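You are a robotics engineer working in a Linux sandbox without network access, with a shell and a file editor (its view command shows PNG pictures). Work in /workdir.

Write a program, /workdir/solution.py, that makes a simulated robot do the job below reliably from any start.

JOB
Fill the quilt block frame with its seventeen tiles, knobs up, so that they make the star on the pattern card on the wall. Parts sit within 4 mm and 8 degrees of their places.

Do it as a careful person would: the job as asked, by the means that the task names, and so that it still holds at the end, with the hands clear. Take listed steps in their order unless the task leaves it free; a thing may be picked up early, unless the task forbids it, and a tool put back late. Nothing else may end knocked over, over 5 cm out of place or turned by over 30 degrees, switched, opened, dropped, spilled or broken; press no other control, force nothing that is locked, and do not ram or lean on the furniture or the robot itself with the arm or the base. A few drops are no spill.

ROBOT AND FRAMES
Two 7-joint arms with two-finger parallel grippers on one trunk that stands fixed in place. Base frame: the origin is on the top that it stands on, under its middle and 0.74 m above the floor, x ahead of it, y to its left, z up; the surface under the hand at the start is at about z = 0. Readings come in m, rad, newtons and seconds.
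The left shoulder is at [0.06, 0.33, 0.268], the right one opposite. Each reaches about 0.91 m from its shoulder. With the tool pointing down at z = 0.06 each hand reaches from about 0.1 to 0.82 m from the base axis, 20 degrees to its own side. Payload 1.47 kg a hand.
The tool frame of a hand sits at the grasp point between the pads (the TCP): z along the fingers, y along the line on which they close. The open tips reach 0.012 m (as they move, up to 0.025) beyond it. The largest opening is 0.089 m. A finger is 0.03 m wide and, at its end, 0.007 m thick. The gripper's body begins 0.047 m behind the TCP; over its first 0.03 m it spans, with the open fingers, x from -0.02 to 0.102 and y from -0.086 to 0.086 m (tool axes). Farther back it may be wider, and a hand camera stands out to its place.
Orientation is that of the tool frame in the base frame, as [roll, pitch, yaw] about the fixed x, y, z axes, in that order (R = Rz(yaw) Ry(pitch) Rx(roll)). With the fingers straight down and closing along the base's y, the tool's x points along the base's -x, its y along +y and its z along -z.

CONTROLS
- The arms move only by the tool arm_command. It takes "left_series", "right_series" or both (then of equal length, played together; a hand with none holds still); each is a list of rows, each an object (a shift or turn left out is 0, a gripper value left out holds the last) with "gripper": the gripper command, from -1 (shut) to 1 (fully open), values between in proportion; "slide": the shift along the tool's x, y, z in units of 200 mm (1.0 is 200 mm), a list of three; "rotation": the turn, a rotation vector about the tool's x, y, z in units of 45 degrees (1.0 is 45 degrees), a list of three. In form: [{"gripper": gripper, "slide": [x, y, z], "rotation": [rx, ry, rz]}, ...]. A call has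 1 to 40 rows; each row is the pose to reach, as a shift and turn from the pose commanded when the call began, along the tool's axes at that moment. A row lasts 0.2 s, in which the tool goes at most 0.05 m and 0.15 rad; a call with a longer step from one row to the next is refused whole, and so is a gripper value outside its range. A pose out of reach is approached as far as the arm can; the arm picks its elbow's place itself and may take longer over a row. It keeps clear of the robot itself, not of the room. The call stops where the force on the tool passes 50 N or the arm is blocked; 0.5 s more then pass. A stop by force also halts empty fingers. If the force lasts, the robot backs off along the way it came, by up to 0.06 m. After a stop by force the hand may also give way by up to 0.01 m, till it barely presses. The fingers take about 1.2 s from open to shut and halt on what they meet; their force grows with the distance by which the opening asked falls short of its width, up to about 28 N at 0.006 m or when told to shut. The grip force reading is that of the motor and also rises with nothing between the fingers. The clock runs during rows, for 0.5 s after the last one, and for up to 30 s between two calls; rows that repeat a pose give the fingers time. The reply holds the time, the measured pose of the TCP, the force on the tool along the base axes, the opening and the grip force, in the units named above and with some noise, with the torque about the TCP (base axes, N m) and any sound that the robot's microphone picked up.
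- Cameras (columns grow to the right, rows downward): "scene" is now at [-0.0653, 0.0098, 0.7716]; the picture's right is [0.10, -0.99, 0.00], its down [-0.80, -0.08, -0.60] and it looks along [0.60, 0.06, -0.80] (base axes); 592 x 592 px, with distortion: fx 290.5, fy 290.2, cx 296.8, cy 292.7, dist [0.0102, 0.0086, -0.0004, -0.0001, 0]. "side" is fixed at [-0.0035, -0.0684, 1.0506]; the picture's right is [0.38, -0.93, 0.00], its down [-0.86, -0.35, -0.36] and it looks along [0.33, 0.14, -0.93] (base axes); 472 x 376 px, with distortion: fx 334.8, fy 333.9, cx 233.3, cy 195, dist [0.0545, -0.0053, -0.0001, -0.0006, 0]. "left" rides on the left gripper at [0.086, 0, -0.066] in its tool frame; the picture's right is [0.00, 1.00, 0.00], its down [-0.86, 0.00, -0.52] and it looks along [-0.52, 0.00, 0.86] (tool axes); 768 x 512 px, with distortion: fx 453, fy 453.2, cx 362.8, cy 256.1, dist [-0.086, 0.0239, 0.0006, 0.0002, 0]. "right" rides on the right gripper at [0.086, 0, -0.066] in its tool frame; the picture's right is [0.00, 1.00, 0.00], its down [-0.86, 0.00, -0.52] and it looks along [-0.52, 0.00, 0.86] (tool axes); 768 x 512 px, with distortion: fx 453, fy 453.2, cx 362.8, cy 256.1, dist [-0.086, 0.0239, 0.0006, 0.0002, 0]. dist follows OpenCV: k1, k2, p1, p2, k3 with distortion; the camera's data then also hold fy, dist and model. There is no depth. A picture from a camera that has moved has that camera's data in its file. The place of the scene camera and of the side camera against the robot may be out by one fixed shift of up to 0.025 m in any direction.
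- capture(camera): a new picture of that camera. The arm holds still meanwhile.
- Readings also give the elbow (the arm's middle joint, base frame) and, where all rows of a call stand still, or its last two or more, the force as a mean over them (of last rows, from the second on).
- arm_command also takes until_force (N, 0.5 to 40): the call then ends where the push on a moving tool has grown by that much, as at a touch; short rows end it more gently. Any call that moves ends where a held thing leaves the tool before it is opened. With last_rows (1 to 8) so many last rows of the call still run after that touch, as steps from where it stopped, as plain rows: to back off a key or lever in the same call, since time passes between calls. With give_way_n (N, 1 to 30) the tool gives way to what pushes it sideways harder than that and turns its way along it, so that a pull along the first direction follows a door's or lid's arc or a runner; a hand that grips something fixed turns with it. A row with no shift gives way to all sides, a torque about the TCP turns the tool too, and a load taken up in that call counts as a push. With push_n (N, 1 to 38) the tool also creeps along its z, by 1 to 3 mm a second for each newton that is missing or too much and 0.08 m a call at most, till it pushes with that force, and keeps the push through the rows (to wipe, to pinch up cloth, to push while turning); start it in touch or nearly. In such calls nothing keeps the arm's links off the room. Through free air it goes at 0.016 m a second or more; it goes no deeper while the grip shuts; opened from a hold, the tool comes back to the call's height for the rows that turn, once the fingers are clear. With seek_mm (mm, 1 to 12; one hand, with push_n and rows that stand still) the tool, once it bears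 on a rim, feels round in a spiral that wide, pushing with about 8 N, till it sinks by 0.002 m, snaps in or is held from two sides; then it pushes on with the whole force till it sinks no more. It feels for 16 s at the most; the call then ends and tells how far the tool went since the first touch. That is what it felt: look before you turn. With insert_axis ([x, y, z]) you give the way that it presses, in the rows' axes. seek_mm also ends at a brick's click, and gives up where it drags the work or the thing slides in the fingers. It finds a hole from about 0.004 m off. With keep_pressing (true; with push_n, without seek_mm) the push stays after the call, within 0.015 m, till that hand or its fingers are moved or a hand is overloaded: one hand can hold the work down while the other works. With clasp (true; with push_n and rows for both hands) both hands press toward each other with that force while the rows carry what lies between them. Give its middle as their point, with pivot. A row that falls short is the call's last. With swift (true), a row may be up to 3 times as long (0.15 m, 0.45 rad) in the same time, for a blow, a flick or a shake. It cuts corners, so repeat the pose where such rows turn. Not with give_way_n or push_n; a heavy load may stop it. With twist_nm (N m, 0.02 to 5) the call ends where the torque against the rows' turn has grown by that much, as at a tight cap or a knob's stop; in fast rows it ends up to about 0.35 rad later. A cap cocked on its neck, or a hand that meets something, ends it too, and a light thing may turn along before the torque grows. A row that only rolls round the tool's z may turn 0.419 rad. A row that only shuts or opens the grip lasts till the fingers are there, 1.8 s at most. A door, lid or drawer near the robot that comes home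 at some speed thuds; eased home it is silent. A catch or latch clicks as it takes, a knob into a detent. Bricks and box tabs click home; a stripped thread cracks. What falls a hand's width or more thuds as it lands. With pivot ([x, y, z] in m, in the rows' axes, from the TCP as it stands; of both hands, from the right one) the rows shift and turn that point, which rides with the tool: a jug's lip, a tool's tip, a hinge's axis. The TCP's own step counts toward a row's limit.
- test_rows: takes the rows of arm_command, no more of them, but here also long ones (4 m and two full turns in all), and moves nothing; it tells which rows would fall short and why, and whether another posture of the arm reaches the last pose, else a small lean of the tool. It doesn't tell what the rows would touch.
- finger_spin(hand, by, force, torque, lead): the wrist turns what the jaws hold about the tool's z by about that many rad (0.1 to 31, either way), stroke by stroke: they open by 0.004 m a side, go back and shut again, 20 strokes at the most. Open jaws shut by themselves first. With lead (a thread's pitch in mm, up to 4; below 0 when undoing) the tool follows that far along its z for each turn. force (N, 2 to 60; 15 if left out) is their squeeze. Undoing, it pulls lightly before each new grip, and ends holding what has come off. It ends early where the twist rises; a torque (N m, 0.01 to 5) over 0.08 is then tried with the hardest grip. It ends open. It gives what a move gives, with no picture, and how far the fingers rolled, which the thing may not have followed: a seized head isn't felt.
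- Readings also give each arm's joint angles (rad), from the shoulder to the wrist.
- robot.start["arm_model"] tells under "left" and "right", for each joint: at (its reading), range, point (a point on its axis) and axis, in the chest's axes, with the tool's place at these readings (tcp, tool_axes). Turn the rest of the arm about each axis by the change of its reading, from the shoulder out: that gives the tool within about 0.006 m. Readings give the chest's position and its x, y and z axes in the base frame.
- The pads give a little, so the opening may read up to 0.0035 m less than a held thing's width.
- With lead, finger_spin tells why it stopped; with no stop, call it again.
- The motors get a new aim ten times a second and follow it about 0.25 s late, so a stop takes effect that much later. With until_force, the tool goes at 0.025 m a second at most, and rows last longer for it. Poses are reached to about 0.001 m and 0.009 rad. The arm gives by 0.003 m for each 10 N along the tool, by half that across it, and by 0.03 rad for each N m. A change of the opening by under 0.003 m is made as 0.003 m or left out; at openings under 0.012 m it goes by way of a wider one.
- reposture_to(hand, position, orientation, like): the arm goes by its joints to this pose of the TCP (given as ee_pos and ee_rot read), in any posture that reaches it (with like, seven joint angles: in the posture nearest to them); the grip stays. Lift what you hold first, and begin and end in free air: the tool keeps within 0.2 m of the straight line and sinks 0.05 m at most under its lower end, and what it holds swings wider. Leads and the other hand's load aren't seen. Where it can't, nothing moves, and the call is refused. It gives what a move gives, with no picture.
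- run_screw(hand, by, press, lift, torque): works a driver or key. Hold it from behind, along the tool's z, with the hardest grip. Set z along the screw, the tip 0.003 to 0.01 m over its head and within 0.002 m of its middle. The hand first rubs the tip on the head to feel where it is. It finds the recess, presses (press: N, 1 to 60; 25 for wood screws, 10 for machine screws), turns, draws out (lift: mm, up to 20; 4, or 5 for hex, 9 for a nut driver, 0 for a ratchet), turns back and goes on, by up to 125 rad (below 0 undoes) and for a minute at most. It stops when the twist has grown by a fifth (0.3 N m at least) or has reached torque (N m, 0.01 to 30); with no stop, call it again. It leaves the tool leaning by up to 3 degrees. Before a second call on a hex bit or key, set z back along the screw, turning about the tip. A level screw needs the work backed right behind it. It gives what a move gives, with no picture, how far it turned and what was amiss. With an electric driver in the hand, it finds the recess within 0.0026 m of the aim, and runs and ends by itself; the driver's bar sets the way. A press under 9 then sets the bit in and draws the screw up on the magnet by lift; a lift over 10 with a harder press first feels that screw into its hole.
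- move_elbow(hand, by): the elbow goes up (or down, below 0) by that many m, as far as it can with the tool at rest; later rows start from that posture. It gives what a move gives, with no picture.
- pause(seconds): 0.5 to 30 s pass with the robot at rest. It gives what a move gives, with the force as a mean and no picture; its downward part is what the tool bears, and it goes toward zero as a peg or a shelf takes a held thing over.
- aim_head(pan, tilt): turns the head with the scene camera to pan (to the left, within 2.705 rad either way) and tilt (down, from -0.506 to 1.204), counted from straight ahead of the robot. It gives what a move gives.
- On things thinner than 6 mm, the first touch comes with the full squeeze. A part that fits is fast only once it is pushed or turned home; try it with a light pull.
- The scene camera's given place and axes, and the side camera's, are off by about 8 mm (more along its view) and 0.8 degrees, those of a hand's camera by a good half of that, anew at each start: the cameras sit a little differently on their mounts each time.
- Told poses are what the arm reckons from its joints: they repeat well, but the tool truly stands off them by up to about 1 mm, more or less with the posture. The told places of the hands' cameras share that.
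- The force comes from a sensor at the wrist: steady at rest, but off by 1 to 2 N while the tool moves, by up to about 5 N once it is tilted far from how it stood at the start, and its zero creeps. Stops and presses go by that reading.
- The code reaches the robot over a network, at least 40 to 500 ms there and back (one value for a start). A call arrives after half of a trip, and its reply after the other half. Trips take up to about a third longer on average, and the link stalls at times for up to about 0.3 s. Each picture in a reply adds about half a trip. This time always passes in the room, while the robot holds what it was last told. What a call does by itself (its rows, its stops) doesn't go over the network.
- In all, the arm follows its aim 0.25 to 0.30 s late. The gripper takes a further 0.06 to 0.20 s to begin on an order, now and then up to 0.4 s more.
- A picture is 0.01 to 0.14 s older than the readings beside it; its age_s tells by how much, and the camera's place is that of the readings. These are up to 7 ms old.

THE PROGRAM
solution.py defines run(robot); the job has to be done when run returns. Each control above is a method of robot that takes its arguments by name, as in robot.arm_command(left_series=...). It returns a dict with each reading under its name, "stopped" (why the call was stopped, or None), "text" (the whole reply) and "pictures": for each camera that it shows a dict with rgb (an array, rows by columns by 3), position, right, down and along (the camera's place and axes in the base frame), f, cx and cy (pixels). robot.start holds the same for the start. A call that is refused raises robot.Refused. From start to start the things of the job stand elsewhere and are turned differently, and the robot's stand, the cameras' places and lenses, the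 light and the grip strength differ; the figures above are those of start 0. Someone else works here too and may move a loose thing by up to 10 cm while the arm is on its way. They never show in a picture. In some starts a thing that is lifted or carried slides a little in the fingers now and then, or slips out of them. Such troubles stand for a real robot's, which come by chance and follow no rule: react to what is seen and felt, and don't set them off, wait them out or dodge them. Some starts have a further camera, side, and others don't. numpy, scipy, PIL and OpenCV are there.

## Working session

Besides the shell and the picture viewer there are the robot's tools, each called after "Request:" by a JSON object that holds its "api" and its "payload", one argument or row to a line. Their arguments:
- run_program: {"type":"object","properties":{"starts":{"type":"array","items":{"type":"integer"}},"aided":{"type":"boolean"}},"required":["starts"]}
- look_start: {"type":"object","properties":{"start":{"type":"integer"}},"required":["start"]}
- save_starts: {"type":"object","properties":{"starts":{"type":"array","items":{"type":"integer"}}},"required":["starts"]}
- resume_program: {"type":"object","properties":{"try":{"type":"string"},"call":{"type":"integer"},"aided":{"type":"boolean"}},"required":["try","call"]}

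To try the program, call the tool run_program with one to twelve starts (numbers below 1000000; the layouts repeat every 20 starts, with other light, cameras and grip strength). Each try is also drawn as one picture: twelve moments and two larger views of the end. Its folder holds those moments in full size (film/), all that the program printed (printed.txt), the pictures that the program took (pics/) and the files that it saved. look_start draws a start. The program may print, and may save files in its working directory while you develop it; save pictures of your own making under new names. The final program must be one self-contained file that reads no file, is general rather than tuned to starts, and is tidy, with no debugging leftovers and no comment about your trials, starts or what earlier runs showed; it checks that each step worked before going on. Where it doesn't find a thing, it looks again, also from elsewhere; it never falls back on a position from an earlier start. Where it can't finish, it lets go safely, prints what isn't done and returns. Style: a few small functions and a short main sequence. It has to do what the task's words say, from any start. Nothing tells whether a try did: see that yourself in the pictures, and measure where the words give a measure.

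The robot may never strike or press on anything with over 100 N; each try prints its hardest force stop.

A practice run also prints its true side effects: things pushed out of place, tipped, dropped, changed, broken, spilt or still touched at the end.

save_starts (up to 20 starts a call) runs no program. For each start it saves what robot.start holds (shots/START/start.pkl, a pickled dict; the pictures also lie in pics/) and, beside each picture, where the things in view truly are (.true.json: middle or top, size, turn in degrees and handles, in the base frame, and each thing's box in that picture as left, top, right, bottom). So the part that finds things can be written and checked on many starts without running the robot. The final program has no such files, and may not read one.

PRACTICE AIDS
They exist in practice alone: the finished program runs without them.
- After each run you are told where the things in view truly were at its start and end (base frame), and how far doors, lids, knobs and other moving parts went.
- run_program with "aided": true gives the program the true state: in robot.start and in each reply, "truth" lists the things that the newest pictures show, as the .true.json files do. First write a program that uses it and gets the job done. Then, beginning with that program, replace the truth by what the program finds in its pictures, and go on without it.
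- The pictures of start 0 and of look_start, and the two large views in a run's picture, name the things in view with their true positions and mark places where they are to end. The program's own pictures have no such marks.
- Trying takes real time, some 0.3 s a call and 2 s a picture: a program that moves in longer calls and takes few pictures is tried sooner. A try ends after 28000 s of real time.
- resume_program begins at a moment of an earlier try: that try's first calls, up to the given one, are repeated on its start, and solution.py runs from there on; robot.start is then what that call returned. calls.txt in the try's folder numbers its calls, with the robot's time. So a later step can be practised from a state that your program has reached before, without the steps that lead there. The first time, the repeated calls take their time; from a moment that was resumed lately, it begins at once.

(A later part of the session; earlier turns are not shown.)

```bash
cd /workdir && ls -la . src tmp runs && cat src/a_vision.py
```

```text
.:
total 40
drwxr-xr-x  8 agent agent 4096 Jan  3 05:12 .
drwxr-xr-x 22 root  root  4096 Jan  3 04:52 ..
drwxr-xr-x  2 agent agent 4096 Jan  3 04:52 pics
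drwxr-xr-x 10 agent agent 4096 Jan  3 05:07 runs
drwxr-xr-x 22 agent agent 4096 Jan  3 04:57 shots
-rw-r--r--  1 agent agent 6664 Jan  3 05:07 solution.py
drwxr-xr-x  2 agent agent 4096 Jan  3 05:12 src
drwxr-xr-x  3 agent agent 4096 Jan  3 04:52 start0
drwxr-xr-x  2 agent agent 4096 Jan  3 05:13 tmp

runs:
total 40
drwxr-xr-x 10 agent agent 4096 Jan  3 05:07 .
drwxr-xr-x  8 agent agent 4096 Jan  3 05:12 ..
drwxr-xr-x  3 agent agent 4096 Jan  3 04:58 002_start8
drwxr-xr-x  4 agent agent 4096 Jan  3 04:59 003_start0
drwxr-xr-x  4 agent agent 4096 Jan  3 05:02 004_start0
drwxr-xr-x  4 agent agent 4096 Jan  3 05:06 005_start0
drwxr-xr-x  4 agent agent 4096 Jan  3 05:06 005_start13
drwxr-xr-x  4 agent agent 4096 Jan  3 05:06 005_start14
drwxr-xr-x  4 agent agent 4096 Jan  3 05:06 005_start3
drwxr-xr-x  4 agent agent 4096 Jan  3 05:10 006_start0

src:
total 24
drwxr-xr-x 2 agent agent  4096 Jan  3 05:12 .
drwxr-xr-x 8 agent agent  4096 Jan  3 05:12 ..
-rw-r--r-- 1 agent agent 14708 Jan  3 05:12 a_vision.py

tmp:
total 4236
drwxr-xr-x 2 agent agent    4096 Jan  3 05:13 .
drwxr-xr-x 8 agent agent    4096 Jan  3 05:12 ..
-rw-r--r-- 1 agent agent    1189 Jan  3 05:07 M0.pkl
-rw-r--r-- 1 agent agent    1535 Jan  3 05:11 a.py
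-rw-r--r-- 1 agent agent    3823 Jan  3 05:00 base.py
-rw-r--r-- 1 agent agent   14647 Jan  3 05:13 cal.pkl
-rw-r--r-- 1 agent agent     364 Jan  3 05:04 ff.py
-rw-r--r-- 1 agent agent    1069 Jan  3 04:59 geo.py
-rw-r--r-- 1 agent agent    2398 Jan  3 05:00 kin.py
-rw-r--r-- 1 agent agent 1805955 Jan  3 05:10 m0.png
-rw-r--r-- 1 agent agent 2458223 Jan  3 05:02 m1.png
-rw-r--r-- 1 agent agent     746 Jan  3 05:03 meas.py
-rw-r--r-- 1 agent agent    2585 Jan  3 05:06 meas2.py
-rw-r--r-- 1 agent agent     656 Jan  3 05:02 mont.py
-rw-r--r-- 1 agent agent    1998 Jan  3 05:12 t1.py
-rw-r--r-- 1 agent agent     650 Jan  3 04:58 truth.py
"""Fill the quilt block frame with its seventeen tiles, as the card on the wall shows.

Poses are 4 x 4 matrices in the base frame; lengths are in m and angles in rad. A tile's own
frame sits at the foot of its knob, z along the knob and x toward a triangle's long side.
"""
import itertools
from collections import namedtuple

import cv2
import numpy as np
from scipy.optimize import least_squares
from scipy.spatial.transform import Rotation

MAT_Z, FLOOR_Z, RAIL_Z = 0.009, 0.017, 0.025   # mat, floor of the frame, top of its rails
INNER, OUTER = 0.1005, 0.1163                  # half widths of the frame's rails
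THICK, KNOB_HEIGHT, KNOB_RADIUS = 0.007, 0.020, 0.007
RNG = np.random.default_rng(0)


# ---------------------------------------------------------------- geometry

def pose(position=(0, 0, 0), turn=(0, 0, 0)):
    """Pose (or stack of poses) from positions and rotation vectors."""
    position, turn = np.broadcast_arrays(np.asarray(position, float), np.asarray(turn, float))
    result = np.zeros(position.shape[:-1] + (4, 4))
    result[..., :3, :3] = Rotation.from_rotvec(turn.copy()).as_matrix()
    result[..., :3, 3] = position
    result[..., 3, 3] = 1
    return result


def apply(poses, points):
    return np.asarray(points) @ poses[..., :3, :3].swapaxes(-1, -2) + poses[..., None, :3, 3]


def shifted(at, shift=(0, 0, 0), turn=(0, 0, 0)):
    """The pose moved along, and turned in place about, the base axes."""
    result = pose(turn=turn) @ at
    result[..., :3, 3] = at[..., :3, 3] + shift
    return result


def turn_between(start, end):
    return Rotation.from_matrix(end[:3, :3] @ start[:3, :3].T).as_rotvec()


def distance(a, b):
    return np.linalg.norm(a[:3, 3] - b[:3, 3])


def tilt(at):
    return np.arccos(np.clip(at[2, 2], -1, 1))


def unit(vectors):
    return vectors / (np.linalg.norm(vectors, axis=-1, keepdims=True) + 1e-12)


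def square(side):
    return np.array([(1, -1, 0), (1, 1, 0), (-1, 1, 0), (-1, -1, 0)]) * side / 2


def triangle(leg):
    return np.array([(1, -3, 0), (1, 3, 0), (-2, 0, 0)]) * leg / np.sqrt(18)


def outline(corners, fractions):
    """Points at these fractions of a polygon's sides, and their outward normals."""
    sides = np.roll(corners, -1, axis=0) - corners
    points = corners[:, None] + sides[:, None] * np.asarray(fractions)[:, None]
    return points.reshape(-1, 3), np.repeat(unit(np.cross(sides, (0, 0, 1))), len(fractions), axis=0)


class Kind:
    """A kind of tile.

    hue: log(R/G) and log(G/B) of its paint, give or take spread.
    channel: the mix of log R, G and B that falls at the paint's edge.
    """

    def __init__(self, name, corners, hue, spread, channel):
        self.name, self.corners = name, corners
        self.hue, self.spread, self.channel = hue, spread, channel
        self.points, self.normals = outline(corners, np.linspace(0.08, 0.92, 18))
        self.symmetry = 4 if len(corners) == 4 else 1
        self.radius = np.linalg.norm(corners, axis=1).max()


class Rails:
    """The top edges of the frame's rails, leaving out where the cleats lie against them."""
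    channel = (1, 0, 0)
    inner = outline(square(2 * INNER), np.linspace(0.05, 0.95, 24))
    outer = outline(square(2 * OUTER), np.r_[0.03:0.22:6j, 0.78:0.97:6j])
    points, normals = np.vstack([inner[0], outer[0]]), np.vstack([-inner[1], outer[1]])


GREEN = Kind("green square", square(0.0488), (-0.42, 0.39), 0.33, (-1, 1.5, -0.5))
CREAM = Kind("cream triangle", triangle(0.0690), (0.07, 0.21), 0.10, (0, 0.3, 0.7))
RED = Kind("red triangle", triangle(0.0480), (0.97, 0.10), 0.50, (1, -1, 0))
BLUE = Kind("blue triangle", triangle(0.0480), (-0.30, -0.41), 0.33, (-0.5, -0.5, 1))
YELLOW = Kind("yellow square", square(0.0988), (0.17, 1.03), 0.32, (-0.3, 1.3, -1))
KINDS = (GREEN, CREAM, RED, BLUE, YELLOW)

Tile = namedtuple("Tile", "kind pose")


# ---------------------------------------------------------------- seeing

def sample(image, pixels):
    flat = pixels.reshape(-1, pixels.shape[-2], 2).astype(np.float32)
    values = cv2.remap(image, flat, None, cv2.INTER_LINEAR, borderMode=cv2.BORDER_REPLICATE)
    return values.reshape(pixels.shape[:-1] + image.shape[2:])


class View:
    """A picture with its camera; mount corrects the told place, cast the colours."""

    def __init__(self, picture, mount=np.eye(4), cast=(0, 0, 0)):
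        self.picture = picture
        axes = np.column_stack([picture[name] for name in ("right", "down", "along")])
        self.camera = pose(picture["position"], Rotation.from_matrix(axes).as_rotvec()) @ mount
        smooth = cv2.GaussianBlur(picture["rgb"].astype(np.float32), (0, 0), 0.7)
        self.logs = np.log(smooth + 4) - np.float32(cast)
        self.clear = np.pad(np.ones(np.subtract(smooth.shape[:2], 12), np.float32), 6)
        self.paints = {}

    def project(self, points, camera=None):
        camera = self.camera if camera is None else camera
        local = (points - camera[:3, 3]) @ camera[:3, :3]
        depth = np.maximum(local[..., 2], 1e-3)
        x, y = np.clip(local[..., 0] / depth, -2, 2), np.clip(local[..., 1] / depth, -2, 2)
        lens = self.picture
        k1, k2, p1, p2, k3 = lens.get("dist", np.zeros(5))
        r2 = x * x + y * y
        gain = 1 + r2 * (k1 + r2 * (k2 + r2 * k3)) + 2 * (p1 * y + p2 * x)
        return np.stack([(x * gain + p2 * r2) * lens["f"] + lens["cx"],
                         (y * gain + p1 * r2) * lens.get("fy", lens["f"]) + lens["cy"]], axis=-1)

    def hide_fingers(self, tool, opening):
        for side, (thick, end) in itertools.product((-1, 1), ((0.008, 0.026), (0.018, 0.004))):
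            across = side * (opening / 2 + np.array([-0.001, thick]))
            box = list(itertools.product((-0.016, 0.016), across, (-0.045, end)))
            cv2.fillConvexPoly(self.clear, cv2.convexHull(np.int32(self.project(apply(tool, box)))), 0)

    def channel(self, shape):
        return self.logs @ np.float32(shape.channel)

    def paint(self, kind):
        """How much each pixel looks like this kind's paint, from 0 to 1."""
        if kind not in self.paints:
            off = np.linalg.norm(np.diff(self.logs, axis=2) + np.float32(kind.hue), axis=2)
            self.paints[kind] = np.clip(2.5 - 2 * off / kind.spread, 0, 1) * self.clear
        return self.paints[kind]

    def sees(self, at, points):
        """Which points of a face are in view, and behind neither a finger nor the knob."""
        eye = apply(np.linalg.inv(at), [self.camera[:3, 3]])
        rays = eye - points
        rise = rays[..., :2] * KNOB_HEIGHT / np.maximum(rays[..., 2:], 1e-3)
        nearest = np.clip(-(points[:, :2] * rise).sum(-1) / ((rise * rise).sum(-1) + 1e-12), 0, 1)
        miss = np.linalg.norm(points[:, :2] + rise * nearest[..., None], axis=-1)
        in_picture = sample(self.clear, self.project(apply(at, points))) > 0.99
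        return in_picture & (miss > KNOB_RADIUS + 0.001) & (unit(eye)[..., 2] > 0.25)


def ground(middle, half_x, half_y, step, z):
    """A level grid of points; rows run along x and columns along y."""
    x, y = np.mgrid[-half_x:half_x + step / 2:step, -half_y:half_y + step / 2:step]
    return np.stack([x + middle[0], y + middle[1], np.full_like(x, z)], axis=-1)


def search(shape, views, guesses, spread, rounds=7):
    """Anneal from the guesses to the pose at which the shape's outline stands out best."""
    points, step = shape.points[1::3], 0.002 * shape.normals[1::3]
    channels = [view.channel(shape) for view in views]
    count = 1600
    for shrink in 0.6 ** np.arange(rounds):
        noise = RNG.normal(size=(count, 6)) * spread * shrink
        noise[:len(guesses)] = 0
        poses = shifted(guesses[np.arange(count) % len(guesses)], noise[:, :3], noise[:, 3:])
        total, seen = 0, 0.3 * len(points)
        for view, channel in zip(views, channels):
            inside, outside = (view.project(apply(poses, points + s)) for s in (-step, step))
            contrast = np.clip((sample(channel, inside) - sample(channel, outside)) / 0.25, -0.3, 1)
            if shape is not Rails:
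                contrast = (contrast + 0.3) * (sample(view.paint(shape), inside) + 0.3)
            visible = view.sees(poses, points)
            total, seen = total + (contrast * visible).sum(1), seen + visible.sum(1)
        guesses, count = poses[np.argsort(-total / seen)[:30]], 450
    return guesses[0]


def find_edges(shape, view, at, reach):
    """Edge pixels within reach of the outline: points, pixels, normals and the count in view."""
    visible = view.sees(at, shape.points)
    pixels, ahead, out = (view.project(apply(at, shape.points + 1e-4 * step))
                          for step in (0, np.cross((0, 0, 1), shape.normals), shape.normals))
    along = unit(ahead - pixels)
    normals = along[:, ::-1] * (1, -1)
    normals *= np.sign((normals * (out - pixels)).sum(1, keepdims=True))
    offsets = np.arange(-reach - 1.5, reach + 1.6, 0.5)
    lines = pixels[:, None] + offsets[:, None] * normals[:, None]
    channel = view.channel(shape)
    profile = np.mean([sample(channel, lines + k * along[:, None]) for k in (-1.5, 0, 1.5)], axis=0)
    fall = (profile[:, :-4] - profile[:, 4:]) * sample(view.clear, lines[:, 2:-2])
    peak = fall[:, 1:-1].argmax(1) + 1
    before, top, after = (fall[np.arange(len(peak)), peak + k] for k in (-1, 0, 1))
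    offset = offsets[peak + 2] + 0.25 * (before - after) / np.minimum(before - 2 * top + after, -1e-6)
    good = visible & (top > 0.04) & (top >= np.maximum(before, after))
    return shape.points[good], (pixels + offset[:, None] * normals)[good], normals[good], visible.sum()


def fit(shape, views, model, doubt, guesses=None):
    """Fit model(x) -> (shape's pose, camera mount) to the edges; doubt is how far x may stray.

    Returns the model's result and the share of the visible outline that lies on edges.
    """
    x = np.zeros(len(doubt) + 1)   # the last one is how much blur swells the outline

    def misses(x):
        at, mount = model(x[:-1] * doubt)
        return np.concatenate([
            ((view.project(apply(at, points), view.camera @ mount) - pixels) * normals).sum(1)
            for view, (points, pixels, normals, _) in zip(views, edges)]) + 0.15 * x[-1]

    for reach in (5, 3, 2):
        guesses = guesses or [model(x[:-1] * doubt)[0]] * len(views)
        edges = [find_edges(shape, view, at, reach) for view, at in zip(views, guesses)]
        weights = 1
        for _ in range(3):
            x = least_squares(lambda x: np.r_[weights * misses(x), x], x, method="lm").x
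            weights = 1 / np.hypot(1, misses(x) * 4 / reach)
        at, mount = model(x[:-1] * doubt)
        guesses = [view.camera @ np.linalg.inv(view.camera @ mount) @ at for view in views]
    return at, mount, (np.abs(misses(x)) < 1).sum() / max(sum(edge[3] for edge in edges), 12)


def refine(tile, views, doubt=(0.003, 0.003, 0.003, 0.1, 0.1, 0.1)):
    """The tile fitted to the views, and how well they bear it out, from 0 to 1."""
    at, _, share = fit(tile.kind, views, lambda x: (shifted(tile.pose, x[:3], x[3:]), np.eye(4)), doubt)
    inside = tile.kind.points - 0.003 * tile.kind.normals
    paint = np.concatenate([sample(view.paint(tile.kind), view.project(apply(at, inside)))[view.sees(at, inside)]
                            for view in views])
    return Tile(tile.kind, at), share * min(1, 1.5 * paint.sum() / max(len(paint), 1))


def resting_poses(kind, spot):
    """Rough poses in which a tile may rest at this spot: knob up, or tipped onto a side."""
    leans = [(0, 0, 0)] + [1.7 * np.cross((0, 0, 1), n) for n in outline(kind.corners, [0.5])[1]]
    yaws = pose(spot, np.outer(np.arange(24) * np.pi / 12, (0, 0, 1)))
    return [yaws @ pose(turn=lean) for lean in leans]


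def find_tiles(kind, views, grid):
    """The tiles of this kind that the views show over the grid, the surest first."""
    pixels = [view.project(grid) for view in views]
    paint = [cv2.blur(sample(view.paint(kind), at), (5, 5)) for view, at in zip(views, pixels)]
    cover = sum(sample(view.clear, at) for view, at in zip(views, pixels))
    blobs = np.max(paint, axis=0) if kind is not CREAM else sum(paint) / np.maximum(cover, 1)
    blobs = cv2.GaussianBlur(blobs, (0, 0), kind.radius / 0.012)
    found = []
    for _ in range(12):
        spot = grid.reshape(-1, 3)[blobs.argmax()]
        if blobs.max() < 0.4:
            break
        for guesses in resting_poses(kind, spot)[:1 if kind in (CREAM, YELLOW) else 4]:
            rough = search(kind, views, guesses, (0.008, 0.008, 0.003, 0.15, 0.15, 0.15))
            tile, support = refine(Tile(kind, rough), views)
            if support > 0.6 and all(distance(tile.pose, other.pose) > 0.015 for _, other in found):
                found.append((support, tile))
                blobs[np.linalg.norm(grid - tile.pose[:3, 3], axis=2) < 0.8 * kind.radius] = 0
                break
            DEBUG.append((kind.name, spot, blobs.max(), support))
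        blobs[np.linalg.norm(grid - spot, axis=2) < 0.6 * kind.radius] = 0
    return sorted(found, key=lambda item: -item[0])


def find_frame(view):
    """The frame's rough pose: a warm square amid the grey mat, which lies on the warm table."""
    grid = ground((0.375, 0), 0.376, 0.752, 0.004, RAIL_Z)
    warmth = sample(view.logs[..., 0] - view.logs[..., 2], view.project(grid))
    x, y = np.abs(ground((0, 0), 0.22, 0.4, 0.004, 0)[..., :2]).transpose(2, 0, 1)
    wood = np.float32((x > 0.16) | (np.maximum(x, y) < OUTER))
    _, match, _, (column, row) = cv2.minMaxLoc(cv2.matchTemplate(warmth, wood, cv2.TM_CCOEFF_NORMED))
    return pose(grid[row + len(x) // 2, column + len(x[0]) // 2]) if match > 0.5 else None


def calibrate(views, rough):
    """The frame's pose and the camera's mount that agree with all views of the empty frame."""
    guesses = [search(Rails, [view], rough[None], (0.015, 0.015, 0.001, 0, 0, 0.04)) for view in views]
    middle = np.median([at[:3, 3] for at in guesses], axis=0)
    yaw = np.median([turn_between(np.eye(4), at)[2] for at in guesses])

    def model(x):
        return pose((*(middle[:2] + x[:2]), RAIL_Z), (0, 0, yaw + x[2])), pose(x[3:6], x[6:])

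    return fit(Rails, views, model, (0.01, 0.01, 0.05) + (0.006,) * 3 + (0.012,) * 3, guesses)


def colour_cast(views, frame):
    """The camera's colour cast, read off the grey mat on both sides of the frame."""
    mat = np.vstack([apply(frame, ground((0, y), 0.14, 0.15, 0.005, MAT_Z - RAIL_Z)) for y in (-0.3, 0.3)])
    logs = np.vstack([sample(view.logs, view.project(mat))[sample(view.clear, view.project(mat)) > 0.99]
                      for view in views])
    return np.median(logs - logs[:, 1:2], axis=0)

DEBUG=[]
```

```bash
cd /workdir && cat tmp/kin.py tmp/base.py tmp/t1.py tmp/mont.py tmp/truth.py; cat solution.py
```

```text
import numpy as np, pickle, cv2
from scipy.spatial.transform import Rotation as Rot
def rot(v): return cv2.Rodrigues(np.asarray(v,float))[0]
def log(R): return Rot.from_matrix(R).as_rotvec()
def down(yaw): return Rot.from_euler('xyz',[np.pi,0,yaw]).as_matrix()
class Kin:
    def __init__(s,start,h):
        m=start['arm_model'][h]; C=np.array(start['chest axes']).T; c=np.array(start['chest position'])
        C=np.eye(3)
        s.at=np.array(m['at']); s.rng=np.array(m['range'])
        s.pt=np.array(m['point'])@C.T+c; s.ax=np.array(m['axis'])@C.T
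        s.ax/=np.linalg.norm(s.ax,axis=1)[:,None]
        s.tcp=C@np.array(m['tcp'])+c; s.R=Rot.from_matrix(C@np.array(m['tool_axes']).T).as_matrix()
    def fk(s,q):
        R=np.eye(3); t=np.zeros(3); P=[];A=[]
        for i in range(7):
            P.append(R@s.pt[i]+t); A.append(R@s.ax[i])
            r=rot(s.ax[i]*(q[i]-s.at[i]))
            t=t+R@(s.pt[i]-r@s.pt[i]); R=R@r
        return R@s.tcp+t,R@s.R,np.array(P),np.array(A)
    def step(s,q,p,R,free=range(7)):
        free=list(free)
        p0,R0,P,A=s.fk(q)
        J=np.vstack([np.cross(A,p0-P).T,A.T])[:,free]
        e=np.r_[p-p0,log(R@R0.T)]
        dq=np.zeros(7); dq[free]=np.linalg.solve(J.T@J+1e-5*np.eye(len(free)),J.T@e)
        return dq,np.linalg.norm(e)
    def ik(s,q,p,R,free=range(7),n=50):
        q=np.array(q,float)
        for _ in range(n):
            dq,e=s.step(q,p,R,free)
            if e<1e-5: break
            q+=dq*min(1,0.3/np.abs(dq).max())
        return q,e
    def follow(s,q,p,R,n=30):
        p0,R0,_,_=s.fk(q); w=log(R@R0.T)
        for i in range(1,n+1):
            q,e=s.ik(q,p0+(p-p0)*i/n,rot(w*i/n)@R0)
        return q
if __name__=='__main__':
    np.set_printoptions(precision=3,suppress=True,linewidth=150)
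    d=pickle.load(open('/workdir/shots/0/start.pkl','rb'))
    k=Kin(d,'right')
    print(k.follow(k.at,np.array([.33,-.33,.3]),down(.75*np.pi)), '[0.641, -0.826, -0.435, 2.435, -0.316, 1.489, -1.997]')
    print(k.fk([0.641, -0.826, -0.435, 2.435, -0.316, 1.489, -1.997]))
    for h in ['left','right']:
        k=Kin(d,h); print(h); print(*k.fk(np.zeros(7)),sep='\n')
        y=.33 if h=='left' else -.33
        q=np.array([0,0,0,2,0,1.1,0])
        for r in [.3,.25,.2,.18,.16,.14,.4,.5,.6,.65,.7]:
            q,e=k.ik(np.array([0,0,0,2,0,1.1,0]),np.array([.06+r,y,.04]),down(0),[0,1,3,5,6]); print(r,q,e,k.fk(q)[2][3])
import numpy as np, pickle, cv2
from scipy.spatial.transform import Rotation as Rot
def rot(v): return cv2.Rodrigues(np.asarray(v,float))[0]
def log(R): return Rot.from_matrix(R).as_rotvec()
def down(yaw): return Rot.from_euler('xyz',[np.pi,0,yaw]).as_matrix()
class Kin:
    def __init__(s,start,h):
        m=start['arm_model'][h]; C=np.array(start['chest axes']).T; c=np.array(start['chest position'])
        C=np.eye(3)
        s.at=np.array(m['at']); s.rng=np.array(m['range'])
        s.pt=np.array(m['point'])@C.T+c; s.ax=np.array(m['axis'])@C.T
        s.ax/=np.linalg.norm(s.ax,axis=1)[:,None]
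        s.tcp=C@np.array(m['tcp'])+c; s.R=Rot.from_matrix(C@np.array(m['tool_axes']).T).as_matrix()
    def fk(s,q):
        R=np.eye(3); t=np.zeros(3); P=[];A=[]
        for i in range(7):
            P.append(R@s.pt[i]+t); A.append(R@s.ax[i])
            r=rot(s.ax[i]*(q[i]-s.at[i]))
            t=t+R@(s.pt[i]-r@s.pt[i]); R=R@r
        return R@s.tcp+t,R@s.R,np.array(P),np.array(A)
    def step(s,q,p,R,free=range(7)):
        free=list(free)
        p0,R0,P,A=s.fk(q)
        J=np.vstack([np.cross(A,p0-P).T,A.T])[:,free]
        e=np.r_[p-p0,log(R@R0.T)]
        dq=np.zeros(7); dq[free]=np.linalg.solve(J.T@J+1e-5*np.eye(len(free)),J.T@e)
        return dq,np.linalg.norm(e)
    def ik(s,q,p,R,free=range(7),n=50):
        q=np.array(q,float)
        for _ in range(n):
            dq,e=s.step(q,p,R,free)
            if e<1e-5: break
            q+=dq*min(1,0.3/np.abs(dq).max())
        return q,e
    def follow(s,q,p,R,n=30):
        p0,R0,_,_=s.fk(q); w=log(R@R0.T)
        for i in range(1,n+1):
            q,e=s.ik(q,p0+(p-p0)*i/n,rot(w*i/n)@R0)
        return q
import time
def pose(r,h): return np.array(r[h+'_ee_pos']),Rot.from_euler('xyz',r[h+'_ee_rot']).as_matrix()
class X:
    def __init__(s,robot):
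        np.set_printoptions(precision=4,suppress=True,linewidth=170)
        s.robot=robot; s.r=robot.start; s.k={h:Kin(robot.start,h) for h in ('left','right')}; s.log=[]
        s.cmd={h:pose(s.r,h) for h in s.k}
    def rep(s,what,h,p,R,t):
        r=s.r; p1,R1=pose(r,h)
        print(what,h,np.array(p),'err',np.round((p1-p)*1000,2),np.round(log(R1@R.T),4),r['stopped'],'rt',round(time.time()-t,2),'clk',r['clock'],r[h+'_joint angles'],'F',r[h+'_wrist_force'],r[h+'_ft_torque'],'w',r[h+'_grip_width'],r[h+'_finger_force'])
    def move(s,h,p,R,g=None,hold=0,step=0.045,**kw):
        p0,R0=s.cmd[h]; p=np.array(p,float)
        d=R0.T@(p-p0); rv=log(R0.T@R)
        n=int(max(np.linalg.norm(d)/step,np.linalg.norm(rv)/0.14))+1
        rows=[{'slide':list(d*min(i+1,n)/n/0.2),'rotation':list(rv*min(i+1,n)/n/(np.pi/4))} for i in range(n+hold)]
        if g is not None:
            for r in rows: r['gripper']=g
        t=time.time()
        s.r=s.robot.arm_command(**{h+'_series':rows},**kw)
        s.cmd[h]=pose(s.r,h) if s.r['stopped'] else (p,R)
        s.rep('move',h,p,R,t); return s.r
    def post(s,h,p,R,q=None):
        k=s.k[h]; p=np.array(p,float)
        if q is None:
            sg=1 if h=='right' else -1
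            az=np.arctan2(p[1]-k.pt[0][1],p[0]-.06); yaw=np.arctan2(R[1,0],R[0,0])
            q,e=k.ik([sg*az,0,0,2,0,1.1,sg*((az-yaw+np.pi)%(2*np.pi)-np.pi)],p,R,[0,1,3,4,5,6])
        t=time.time()
        try:
            s.r=s.robot.reposture_to(hand=h,position=list(p),orientation=list(Rot.from_matrix(R).as_euler('xyz')),like=list(q))
        except s.robot.Refused as e:
            print('REFUSED',h,p,q,e); return None
        s.cmd[h]=(p,R); print('  like',q)
        s.rep('post',h,p,R,t); return s.r
    def cap(s,h,tag=''):
        r=s.robot.capture(camera=h); s.log.append({'h':h,'tag':tag,'pic':r['pictures'][h],'r':{k:v for k,v in s.r.items() if k not in('pictures','arm_model')},'truth':r.get('truth')})
        pickle.dump(s.log,open('log.pkl','wb'))
import sys,pickle,time; sys.path[:0]=['/workdir/src','/workdir/tmp']
from a_vision import *
from truth import truth
from mont import mont
np.set_printoptions(precision=4,suppress=True,linewidth=170)
def tool(l): 
    r=l['r'];h=l['h']; return pose(r[h+'_ee_pos'],Rotation.from_euler('xyz',r[h+'_ee_rot']).as_rotvec())
def mk(l,mount=np.eye(4),cast=(0,0,0)):
    v=View(l['pic'],mount,cast); w=l['r'][l['h']+'_grip_width']; v.hide_fingers(tool(l)@pose((0,0,-.012*(w>.08))),w); return v
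NAME={GREEN:'small square',CREAM:'large tri',RED:'red',BLUE:'blue',YELLOW:'large square'}
if __name__=='__main__':
  out={}
  for st in (0,13,3,14):
    L=pickle.load(open(f'/workdir/runs/005_start{st}/log.pkl','rb')); T=truth(st)
    rough=find_frame(View(L[2]['pic']))
    for h in ('left','right'):
        t=time.time()
        V=[mk(l) for l in L if l['h']==h and l['tag']=='frame']
        fr,mount,share=calibrate(V,rough)
        S=[l for l in L if l['h']==h and l['tag']=='survey'][1:]
        cast=colour_cast([mk(l,mount) for l in S],fr)
        print(st,h,fr[:3,3],round(fr[1,0],4),mount[:3,3],round(share,2),cast,round(time.time()-t,1))
        V=[mk(l,mount,cast) for l in S]
        grid=ground(fr[:2,3]+(0,.3 if h=='left' else -.3),.3,.33,.003,.016)
        t=time.time(); F=[]; txt=''
        for k in KINDS:
            for sup,tile in find_tiles(k,V,grid):
                c=apply(tile.pose,[[k.corners[0][0] if k.symmetry==1 else 0,0,.0065]])[0]
                m=min((u for u in T if NAME[k] in u['name']),key=lambda u:np.linalg.norm(c-u['centre']))
                txt+=' | %s %.2f e%.1f z%.1f t%.0f/%d'%(k.name[0],sup,np.linalg.norm((c-m['centre'])[:2])*1000,tile.pose[2,3]*1000,np.degrees(tilt(tile.pose)),m['tilt']); F.append((KINDS.index(k),tile.pose))
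        print(txt); print('   rejected',[(n[0],round(float(b),2),round(float(s),2)) for n,p,b,s in DEBUG],round(time.time()-t,1)); DEBUG.clear()
        out[st,h]=(fr,mount,cast,F)
  pickle.dump(out,open('/workdir/tmp/cal.pkl','wb'))
import sys,pickle,cv2,numpy as np
def mont(ims,cols,scale=1,out='/workdir/tmp/m0.png',labels=None):
    H=max(i.shape[0] for i in ims); W=max(i.shape[1] for i in ims)
    o=[]
    for k,i in enumerate(ims):
        a=np.zeros((H,W,3),np.uint8); a[:i.shape[0],:i.shape[1]]=i if i.ndim==3 else i[...,None]
        if scale!=1: a=cv2.resize(a,None,fx=scale,fy=scale,interpolation=cv2.INTER_AREA if scale<1 else cv2.INTER_CUBIC)
        if labels: cv2.putText(a,str(labels[k]),(3,14),0,0.5,(255,255,0))
        o.append(a)
    while len(o)%cols: o.append(o[0]*0)
    cv2.imwrite(out,np.vstack([np.hstack(o[i:i+cols]) for i in range(0,len(o),cols)])[:,:,::-1])
import json,glob
def truth(s):
    T={}
    for f in glob.glob(f'/workdir/shots/{s}/pics/*.true.json'):
        for t in json.load(open(f))['things']:
            T[(t['name'],tuple(t['centre']))]=t
    return list(T.values())
if __name__=='__main__':
    import numpy as np
    allc=[]
    for s in range(20):
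        T=truth(s)
        print(s,len(T),[ (t['name'],t['centre'],t['yaw'],t['tilt']) for t in T if t['tilt']!=0 or t['centre'][2]!=0.023 or 'tile' not in t['name']])
        allc+=[(t['name'],*t['centre']) for t in T]
    for n in set(a[0] for a in allc):
        c=np.array([a[1:] for a in allc if a[0]==n]); print(n,c.min(0),c.max(0))
import numpy as np, pickle, cv2
from scipy.spatial.transform import Rotation as Rot
def rot(v): return cv2.Rodrigues(np.asarray(v,float))[0]
def log(R): return Rot.from_matrix(R).as_rotvec()
def down(yaw): return Rot.from_euler('xyz',[np.pi,0,yaw]).as_matrix()
class Kin:
    def __init__(s,start,h):
        m=start['arm_model'][h]; C=np.array(start['chest axes']).T; c=np.array(start['chest position'])
        C=np.eye(3)
        s.at=np.array(m['at']); s.rng=np.array(m['range'])
        s.pt=np.array(m['point'])@C.T+c; s.ax=np.array(m['axis'])@C.T
        s.ax/=np.linalg.norm(s.ax,axis=1)[:,None]
        s.tcp=C@np.array(m['tcp'])+c; s.R=Rot.from_matrix(C@np.array(m['tool_axes']).T).as_matrix()
    def fk(s,q):
        R=np.eye(3); t=np.zeros(3); P=[];A=[]
        for i in range(7):
            P.append(R@s.pt[i]+t); A.append(R@s.ax[i])
            r=rot(s.ax[i]*(q[i]-s.at[i]))
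            t=t+R@(s.pt[i]-r@s.pt[i]); R=R@r
        return R@s.tcp+t,R@s.R,np.array(P),np.array(A)
    def step(s,q,p,R,free=range(7)):
        free=list(free)
        p0,R0,P,A=s.fk(q)
        J=np.vstack([np.cross(A,p0-P).T,A.T])[:,free]
        e=np.r_[p-p0,log(R@R0.T)]
        dq=np.zeros(7); dq[free]=np.linalg.solve(J.T@J+1e-5*np.eye(len(free)),J.T@e)
        return dq,np.linalg.norm(e)
    def ik(s,q,p,R,free=range(7),n=50):
        q=np.array(q,float)
        for _ in range(n):
            dq,e=s.step(q,p,R,free)
            if e<1e-5: break
            q+=dq*min(1,0.3/np.abs(dq).max())
        return q,e
    def follow(s,q,p,R,n=30):
        p0,R0,_,_=s.fk(q); w=log(R@R0.T)
        for i in range(1,n+1):
            q,e=s.ik(q,p0+(p-p0)*i/n,rot(w*i/n)@R0)
        return q
import time
def pose(r,h): return np.array(r[h+'_ee_pos']),Rot.from_euler('xyz',r[h+'_ee_rot']).as_matrix()
class X:
    def __init__(s,robot):
        np.set_printoptions(precision=4,suppress=True,linewidth=170)
        s.robot=robot; s.r=robot.start; s.k={h:Kin(robot.start,h) for h in ('left','right')}; s.log=[]
        s.cmd={h:pose(s.r,h) for h in s.k}
    def rep(s,what,h,p,R,t):
        r=s.r; p1,R1=pose(r,h)
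        print(what,h,np.array(p),'err',np.round((p1-p)*1000,2),np.round(log(R1@R.T),4),r['stopped'],'rt',round(time.time()-t,2),'clk',r['clock'],r[h+'_joint angles'],'F',r[h+'_wrist_force'],r[h+'_ft_torque'],'w',r[h+'_grip_width'],r[h+'_finger_force'])
    def move(s,h,p,R,g=None,hold=0,step=0.045,**kw):
        p0,R0=s.cmd[h]; p=np.array(p,float)
        d=R0.T@(p-p0); rv=log(R0.T@R)
        n=int(max(np.linalg.norm(d)/step,np.linalg.norm(rv)/0.14))+1
        rows=[{'slide':list(d*min(i+1,n)/n/0.2),'rotation':list(rv*min(i+1,n)/n/(np.pi/4))} for i in range(n+hold)]
        if g is not None:
            for r in rows: r['gripper']=g
        t=time.time()
        s.r=s.robot.arm_command(**{h+'_series':rows},**kw)
        s.cmd[h]=pose(s.r,h) if s.r['stopped'] else (p,R)
        s.rep('move',h,p,R,t); return s.r
    def post(s,h,p,R,q=None):
        k=s.k[h]; p=np.array(p,float)
        if q is None:
            sg=1 if h=='right' else -1
            az=np.arctan2(p[1]-k.pt[0][1],p[0]-.06); yaw=np.arctan2(R[1,0],R[0,0])
            q,e=k.ik([sg*az,0,0,2,0,1.1,sg*((az-yaw+np.pi)%(2*np.pi)-np.pi)],p,R,[0,1,3,4,5,6])
        t=time.time()
        try:
            s.r=s.robot.reposture_to(hand=h,position=list(p),orientation=list(Rot.from_matrix(R).as_euler('xyz')),like=list(q))
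        except s.robot.Refused as e:
            print('REFUSED',h,p,q,e); return None
        s.cmd[h]=(p,R); print('  like',q)
        s.rep('post',h,p,R,t); return s.r
    def cap(s,h,tag=''):
        r=s.robot.capture(camera=h); s.log.append({'h':h,'tag':tag,'pic':r['pictures'][h],'r':{k:v for k,v in s.r.items() if k not in('pictures','arm_model')},'truth':r.get('truth')})
        pickle.dump(s.log,open('log.pkl','wb'))
import numpy as np, cv2, pickle
def proj(p,X):
    R=np.array([p['right'],p['down'],p['along']])
    c=(X-p['position'])@R.T
    x=c[...,0]/c[...,2]; y=c[...,1]/c[...,2]
    k1,k2,p1,p2,k3=p['dist']; r2=x*x+y*y
    s=1+k1*r2+k2*r2*r2+k3*r2**3
    u=x*s+2*p1*x*y+p2*(r2+2*x*x); v=y*s+p1*(r2+2*y*y)+2*p2*x*y
    bad=(c[...,2]<=0)|(r2>4)
    return np.stack([np.where(bad,-9,u*p['f']+p['cx']),v*p['fy']+p['cy']],-1)
def ortho(p,z,x0,x1,y0,y1,res):
    xs=np.arange(x1,x0,-res); ys=np.arange(y1,y0,-res)
    X=np.stack(list(np.meshgrid(xs,ys,indexing='ij'))+[np.full((len(xs),len(ys)),z)],-1)
    uv=proj(p,X).astype(np.float32)
    return cv2.remap(p['rgb'],uv[...,0],uv[...,1],cv2.INTER_LINEAR)
def grid(im,x1,y1,res,step=0.1):
    im=im.copy()
    for k in range(-20,21):
        r=int(round((x1-k*step)/res)); c=int(round((y1-k*step)/res))
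        if 0<=r<im.shape[0]: im[r,::3]=(0,255,255); cv2.putText(im,'%.1f'%(k*step),(0,r),0,0.35,(255,0,0))
        if 0<=c<im.shape[1]: im[::3,c]=(0,255,255); cv2.putText(im,'%.1f'%(k*step),(c,10),0,0.35,(255,0,0))
    return im
def find_frame(p):
    res=.004
    im=ortho(p,.02,0,.75,-.75,.75,res).astype(np.float32)+8
    warm=np.log(im[...,0]/im[...,2])
    x,y=np.abs(np.mgrid[-55:56,-100:101]*res)
    t=((x>.16)|((x<.12)&(y<.12))).astype(np.float32)
    _,v,_,(c,r)=cv2.minMaxLoc(cv2.matchTemplate(warm,t,cv2.TM_CCOEFF_NORMED))
    return np.array([.75-(r+55)*res,.75-(c+100)*res,0]),v
import sys
def run(robot):
    sys.stdout=open('out.txt','w')
    x=X(robot); h='right'
    def tr(n,c):
        t=min((t for t in x.log[-1]['truth'] if n in t['name']),key=lambda t:np.linalg.norm(np.array(t['centre'][:2])-c[:2]))
        print('TRUTH',t['centre'],t['yaw'],t['tilt']); return t
    x.post('left',[.38,.33,.25],down(0))
    for n,c,off in (('small square',[.475,-.19],0),('red',[.289,-.283],.0494/6)):
      c=np.array(c)
      for roll,dy in ((0,.35),(0,.15),(.3,0),(.45,0),(.6,0)):
        x.post(h,np.r_[c,.125],down(0)); x.cap(h,'look'); t=tr(n,c)
        a=np.radians(t['yaw']); k=np.r_[t['centre'][:2],0]+rot([0,0,a])@[-off,-off,0]+[0,0,.027]
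        a=(a+np.pi/4)%(np.pi/2)-np.pi/4
        R=down(a+dy)@rot([roll,0,0]); z=R[:,2]
        p=k-z*(.0175+roll*.012)
        print('=====',n,roll,dy)
        x.move(h,p-z*.03,R,g=-.42+roll*.1); x.move(h,p,R,until_force=4,step=.005)
        x.move(h,*x.cmd[h],g=-1); x.cap(h,'grip'); tr(n,c)
        x.move(h,p+[0,0,.035],R,step=.005); x.cap(h,'held'); tr(n,c)
        R=down(a+dy)
        x.move(h,np.r_[k[:2],.065],R)
        if roll==0:
            for i in range(3):
                e=np.r_[k[:2],.065]-pose(x.r,h)[0]; print('E',e*1000)
                x.move(h,x.cmd[h][0]+e,R)
        x.move(h,np.r_[x.cmd[h][0][:2],.04],R,until_force=3,step=.003)
        x.move(h,*x.cmd[h],g=-.4); x.move(h,np.r_[k[:2],.125],R)
    sys.stdout.flush()
```

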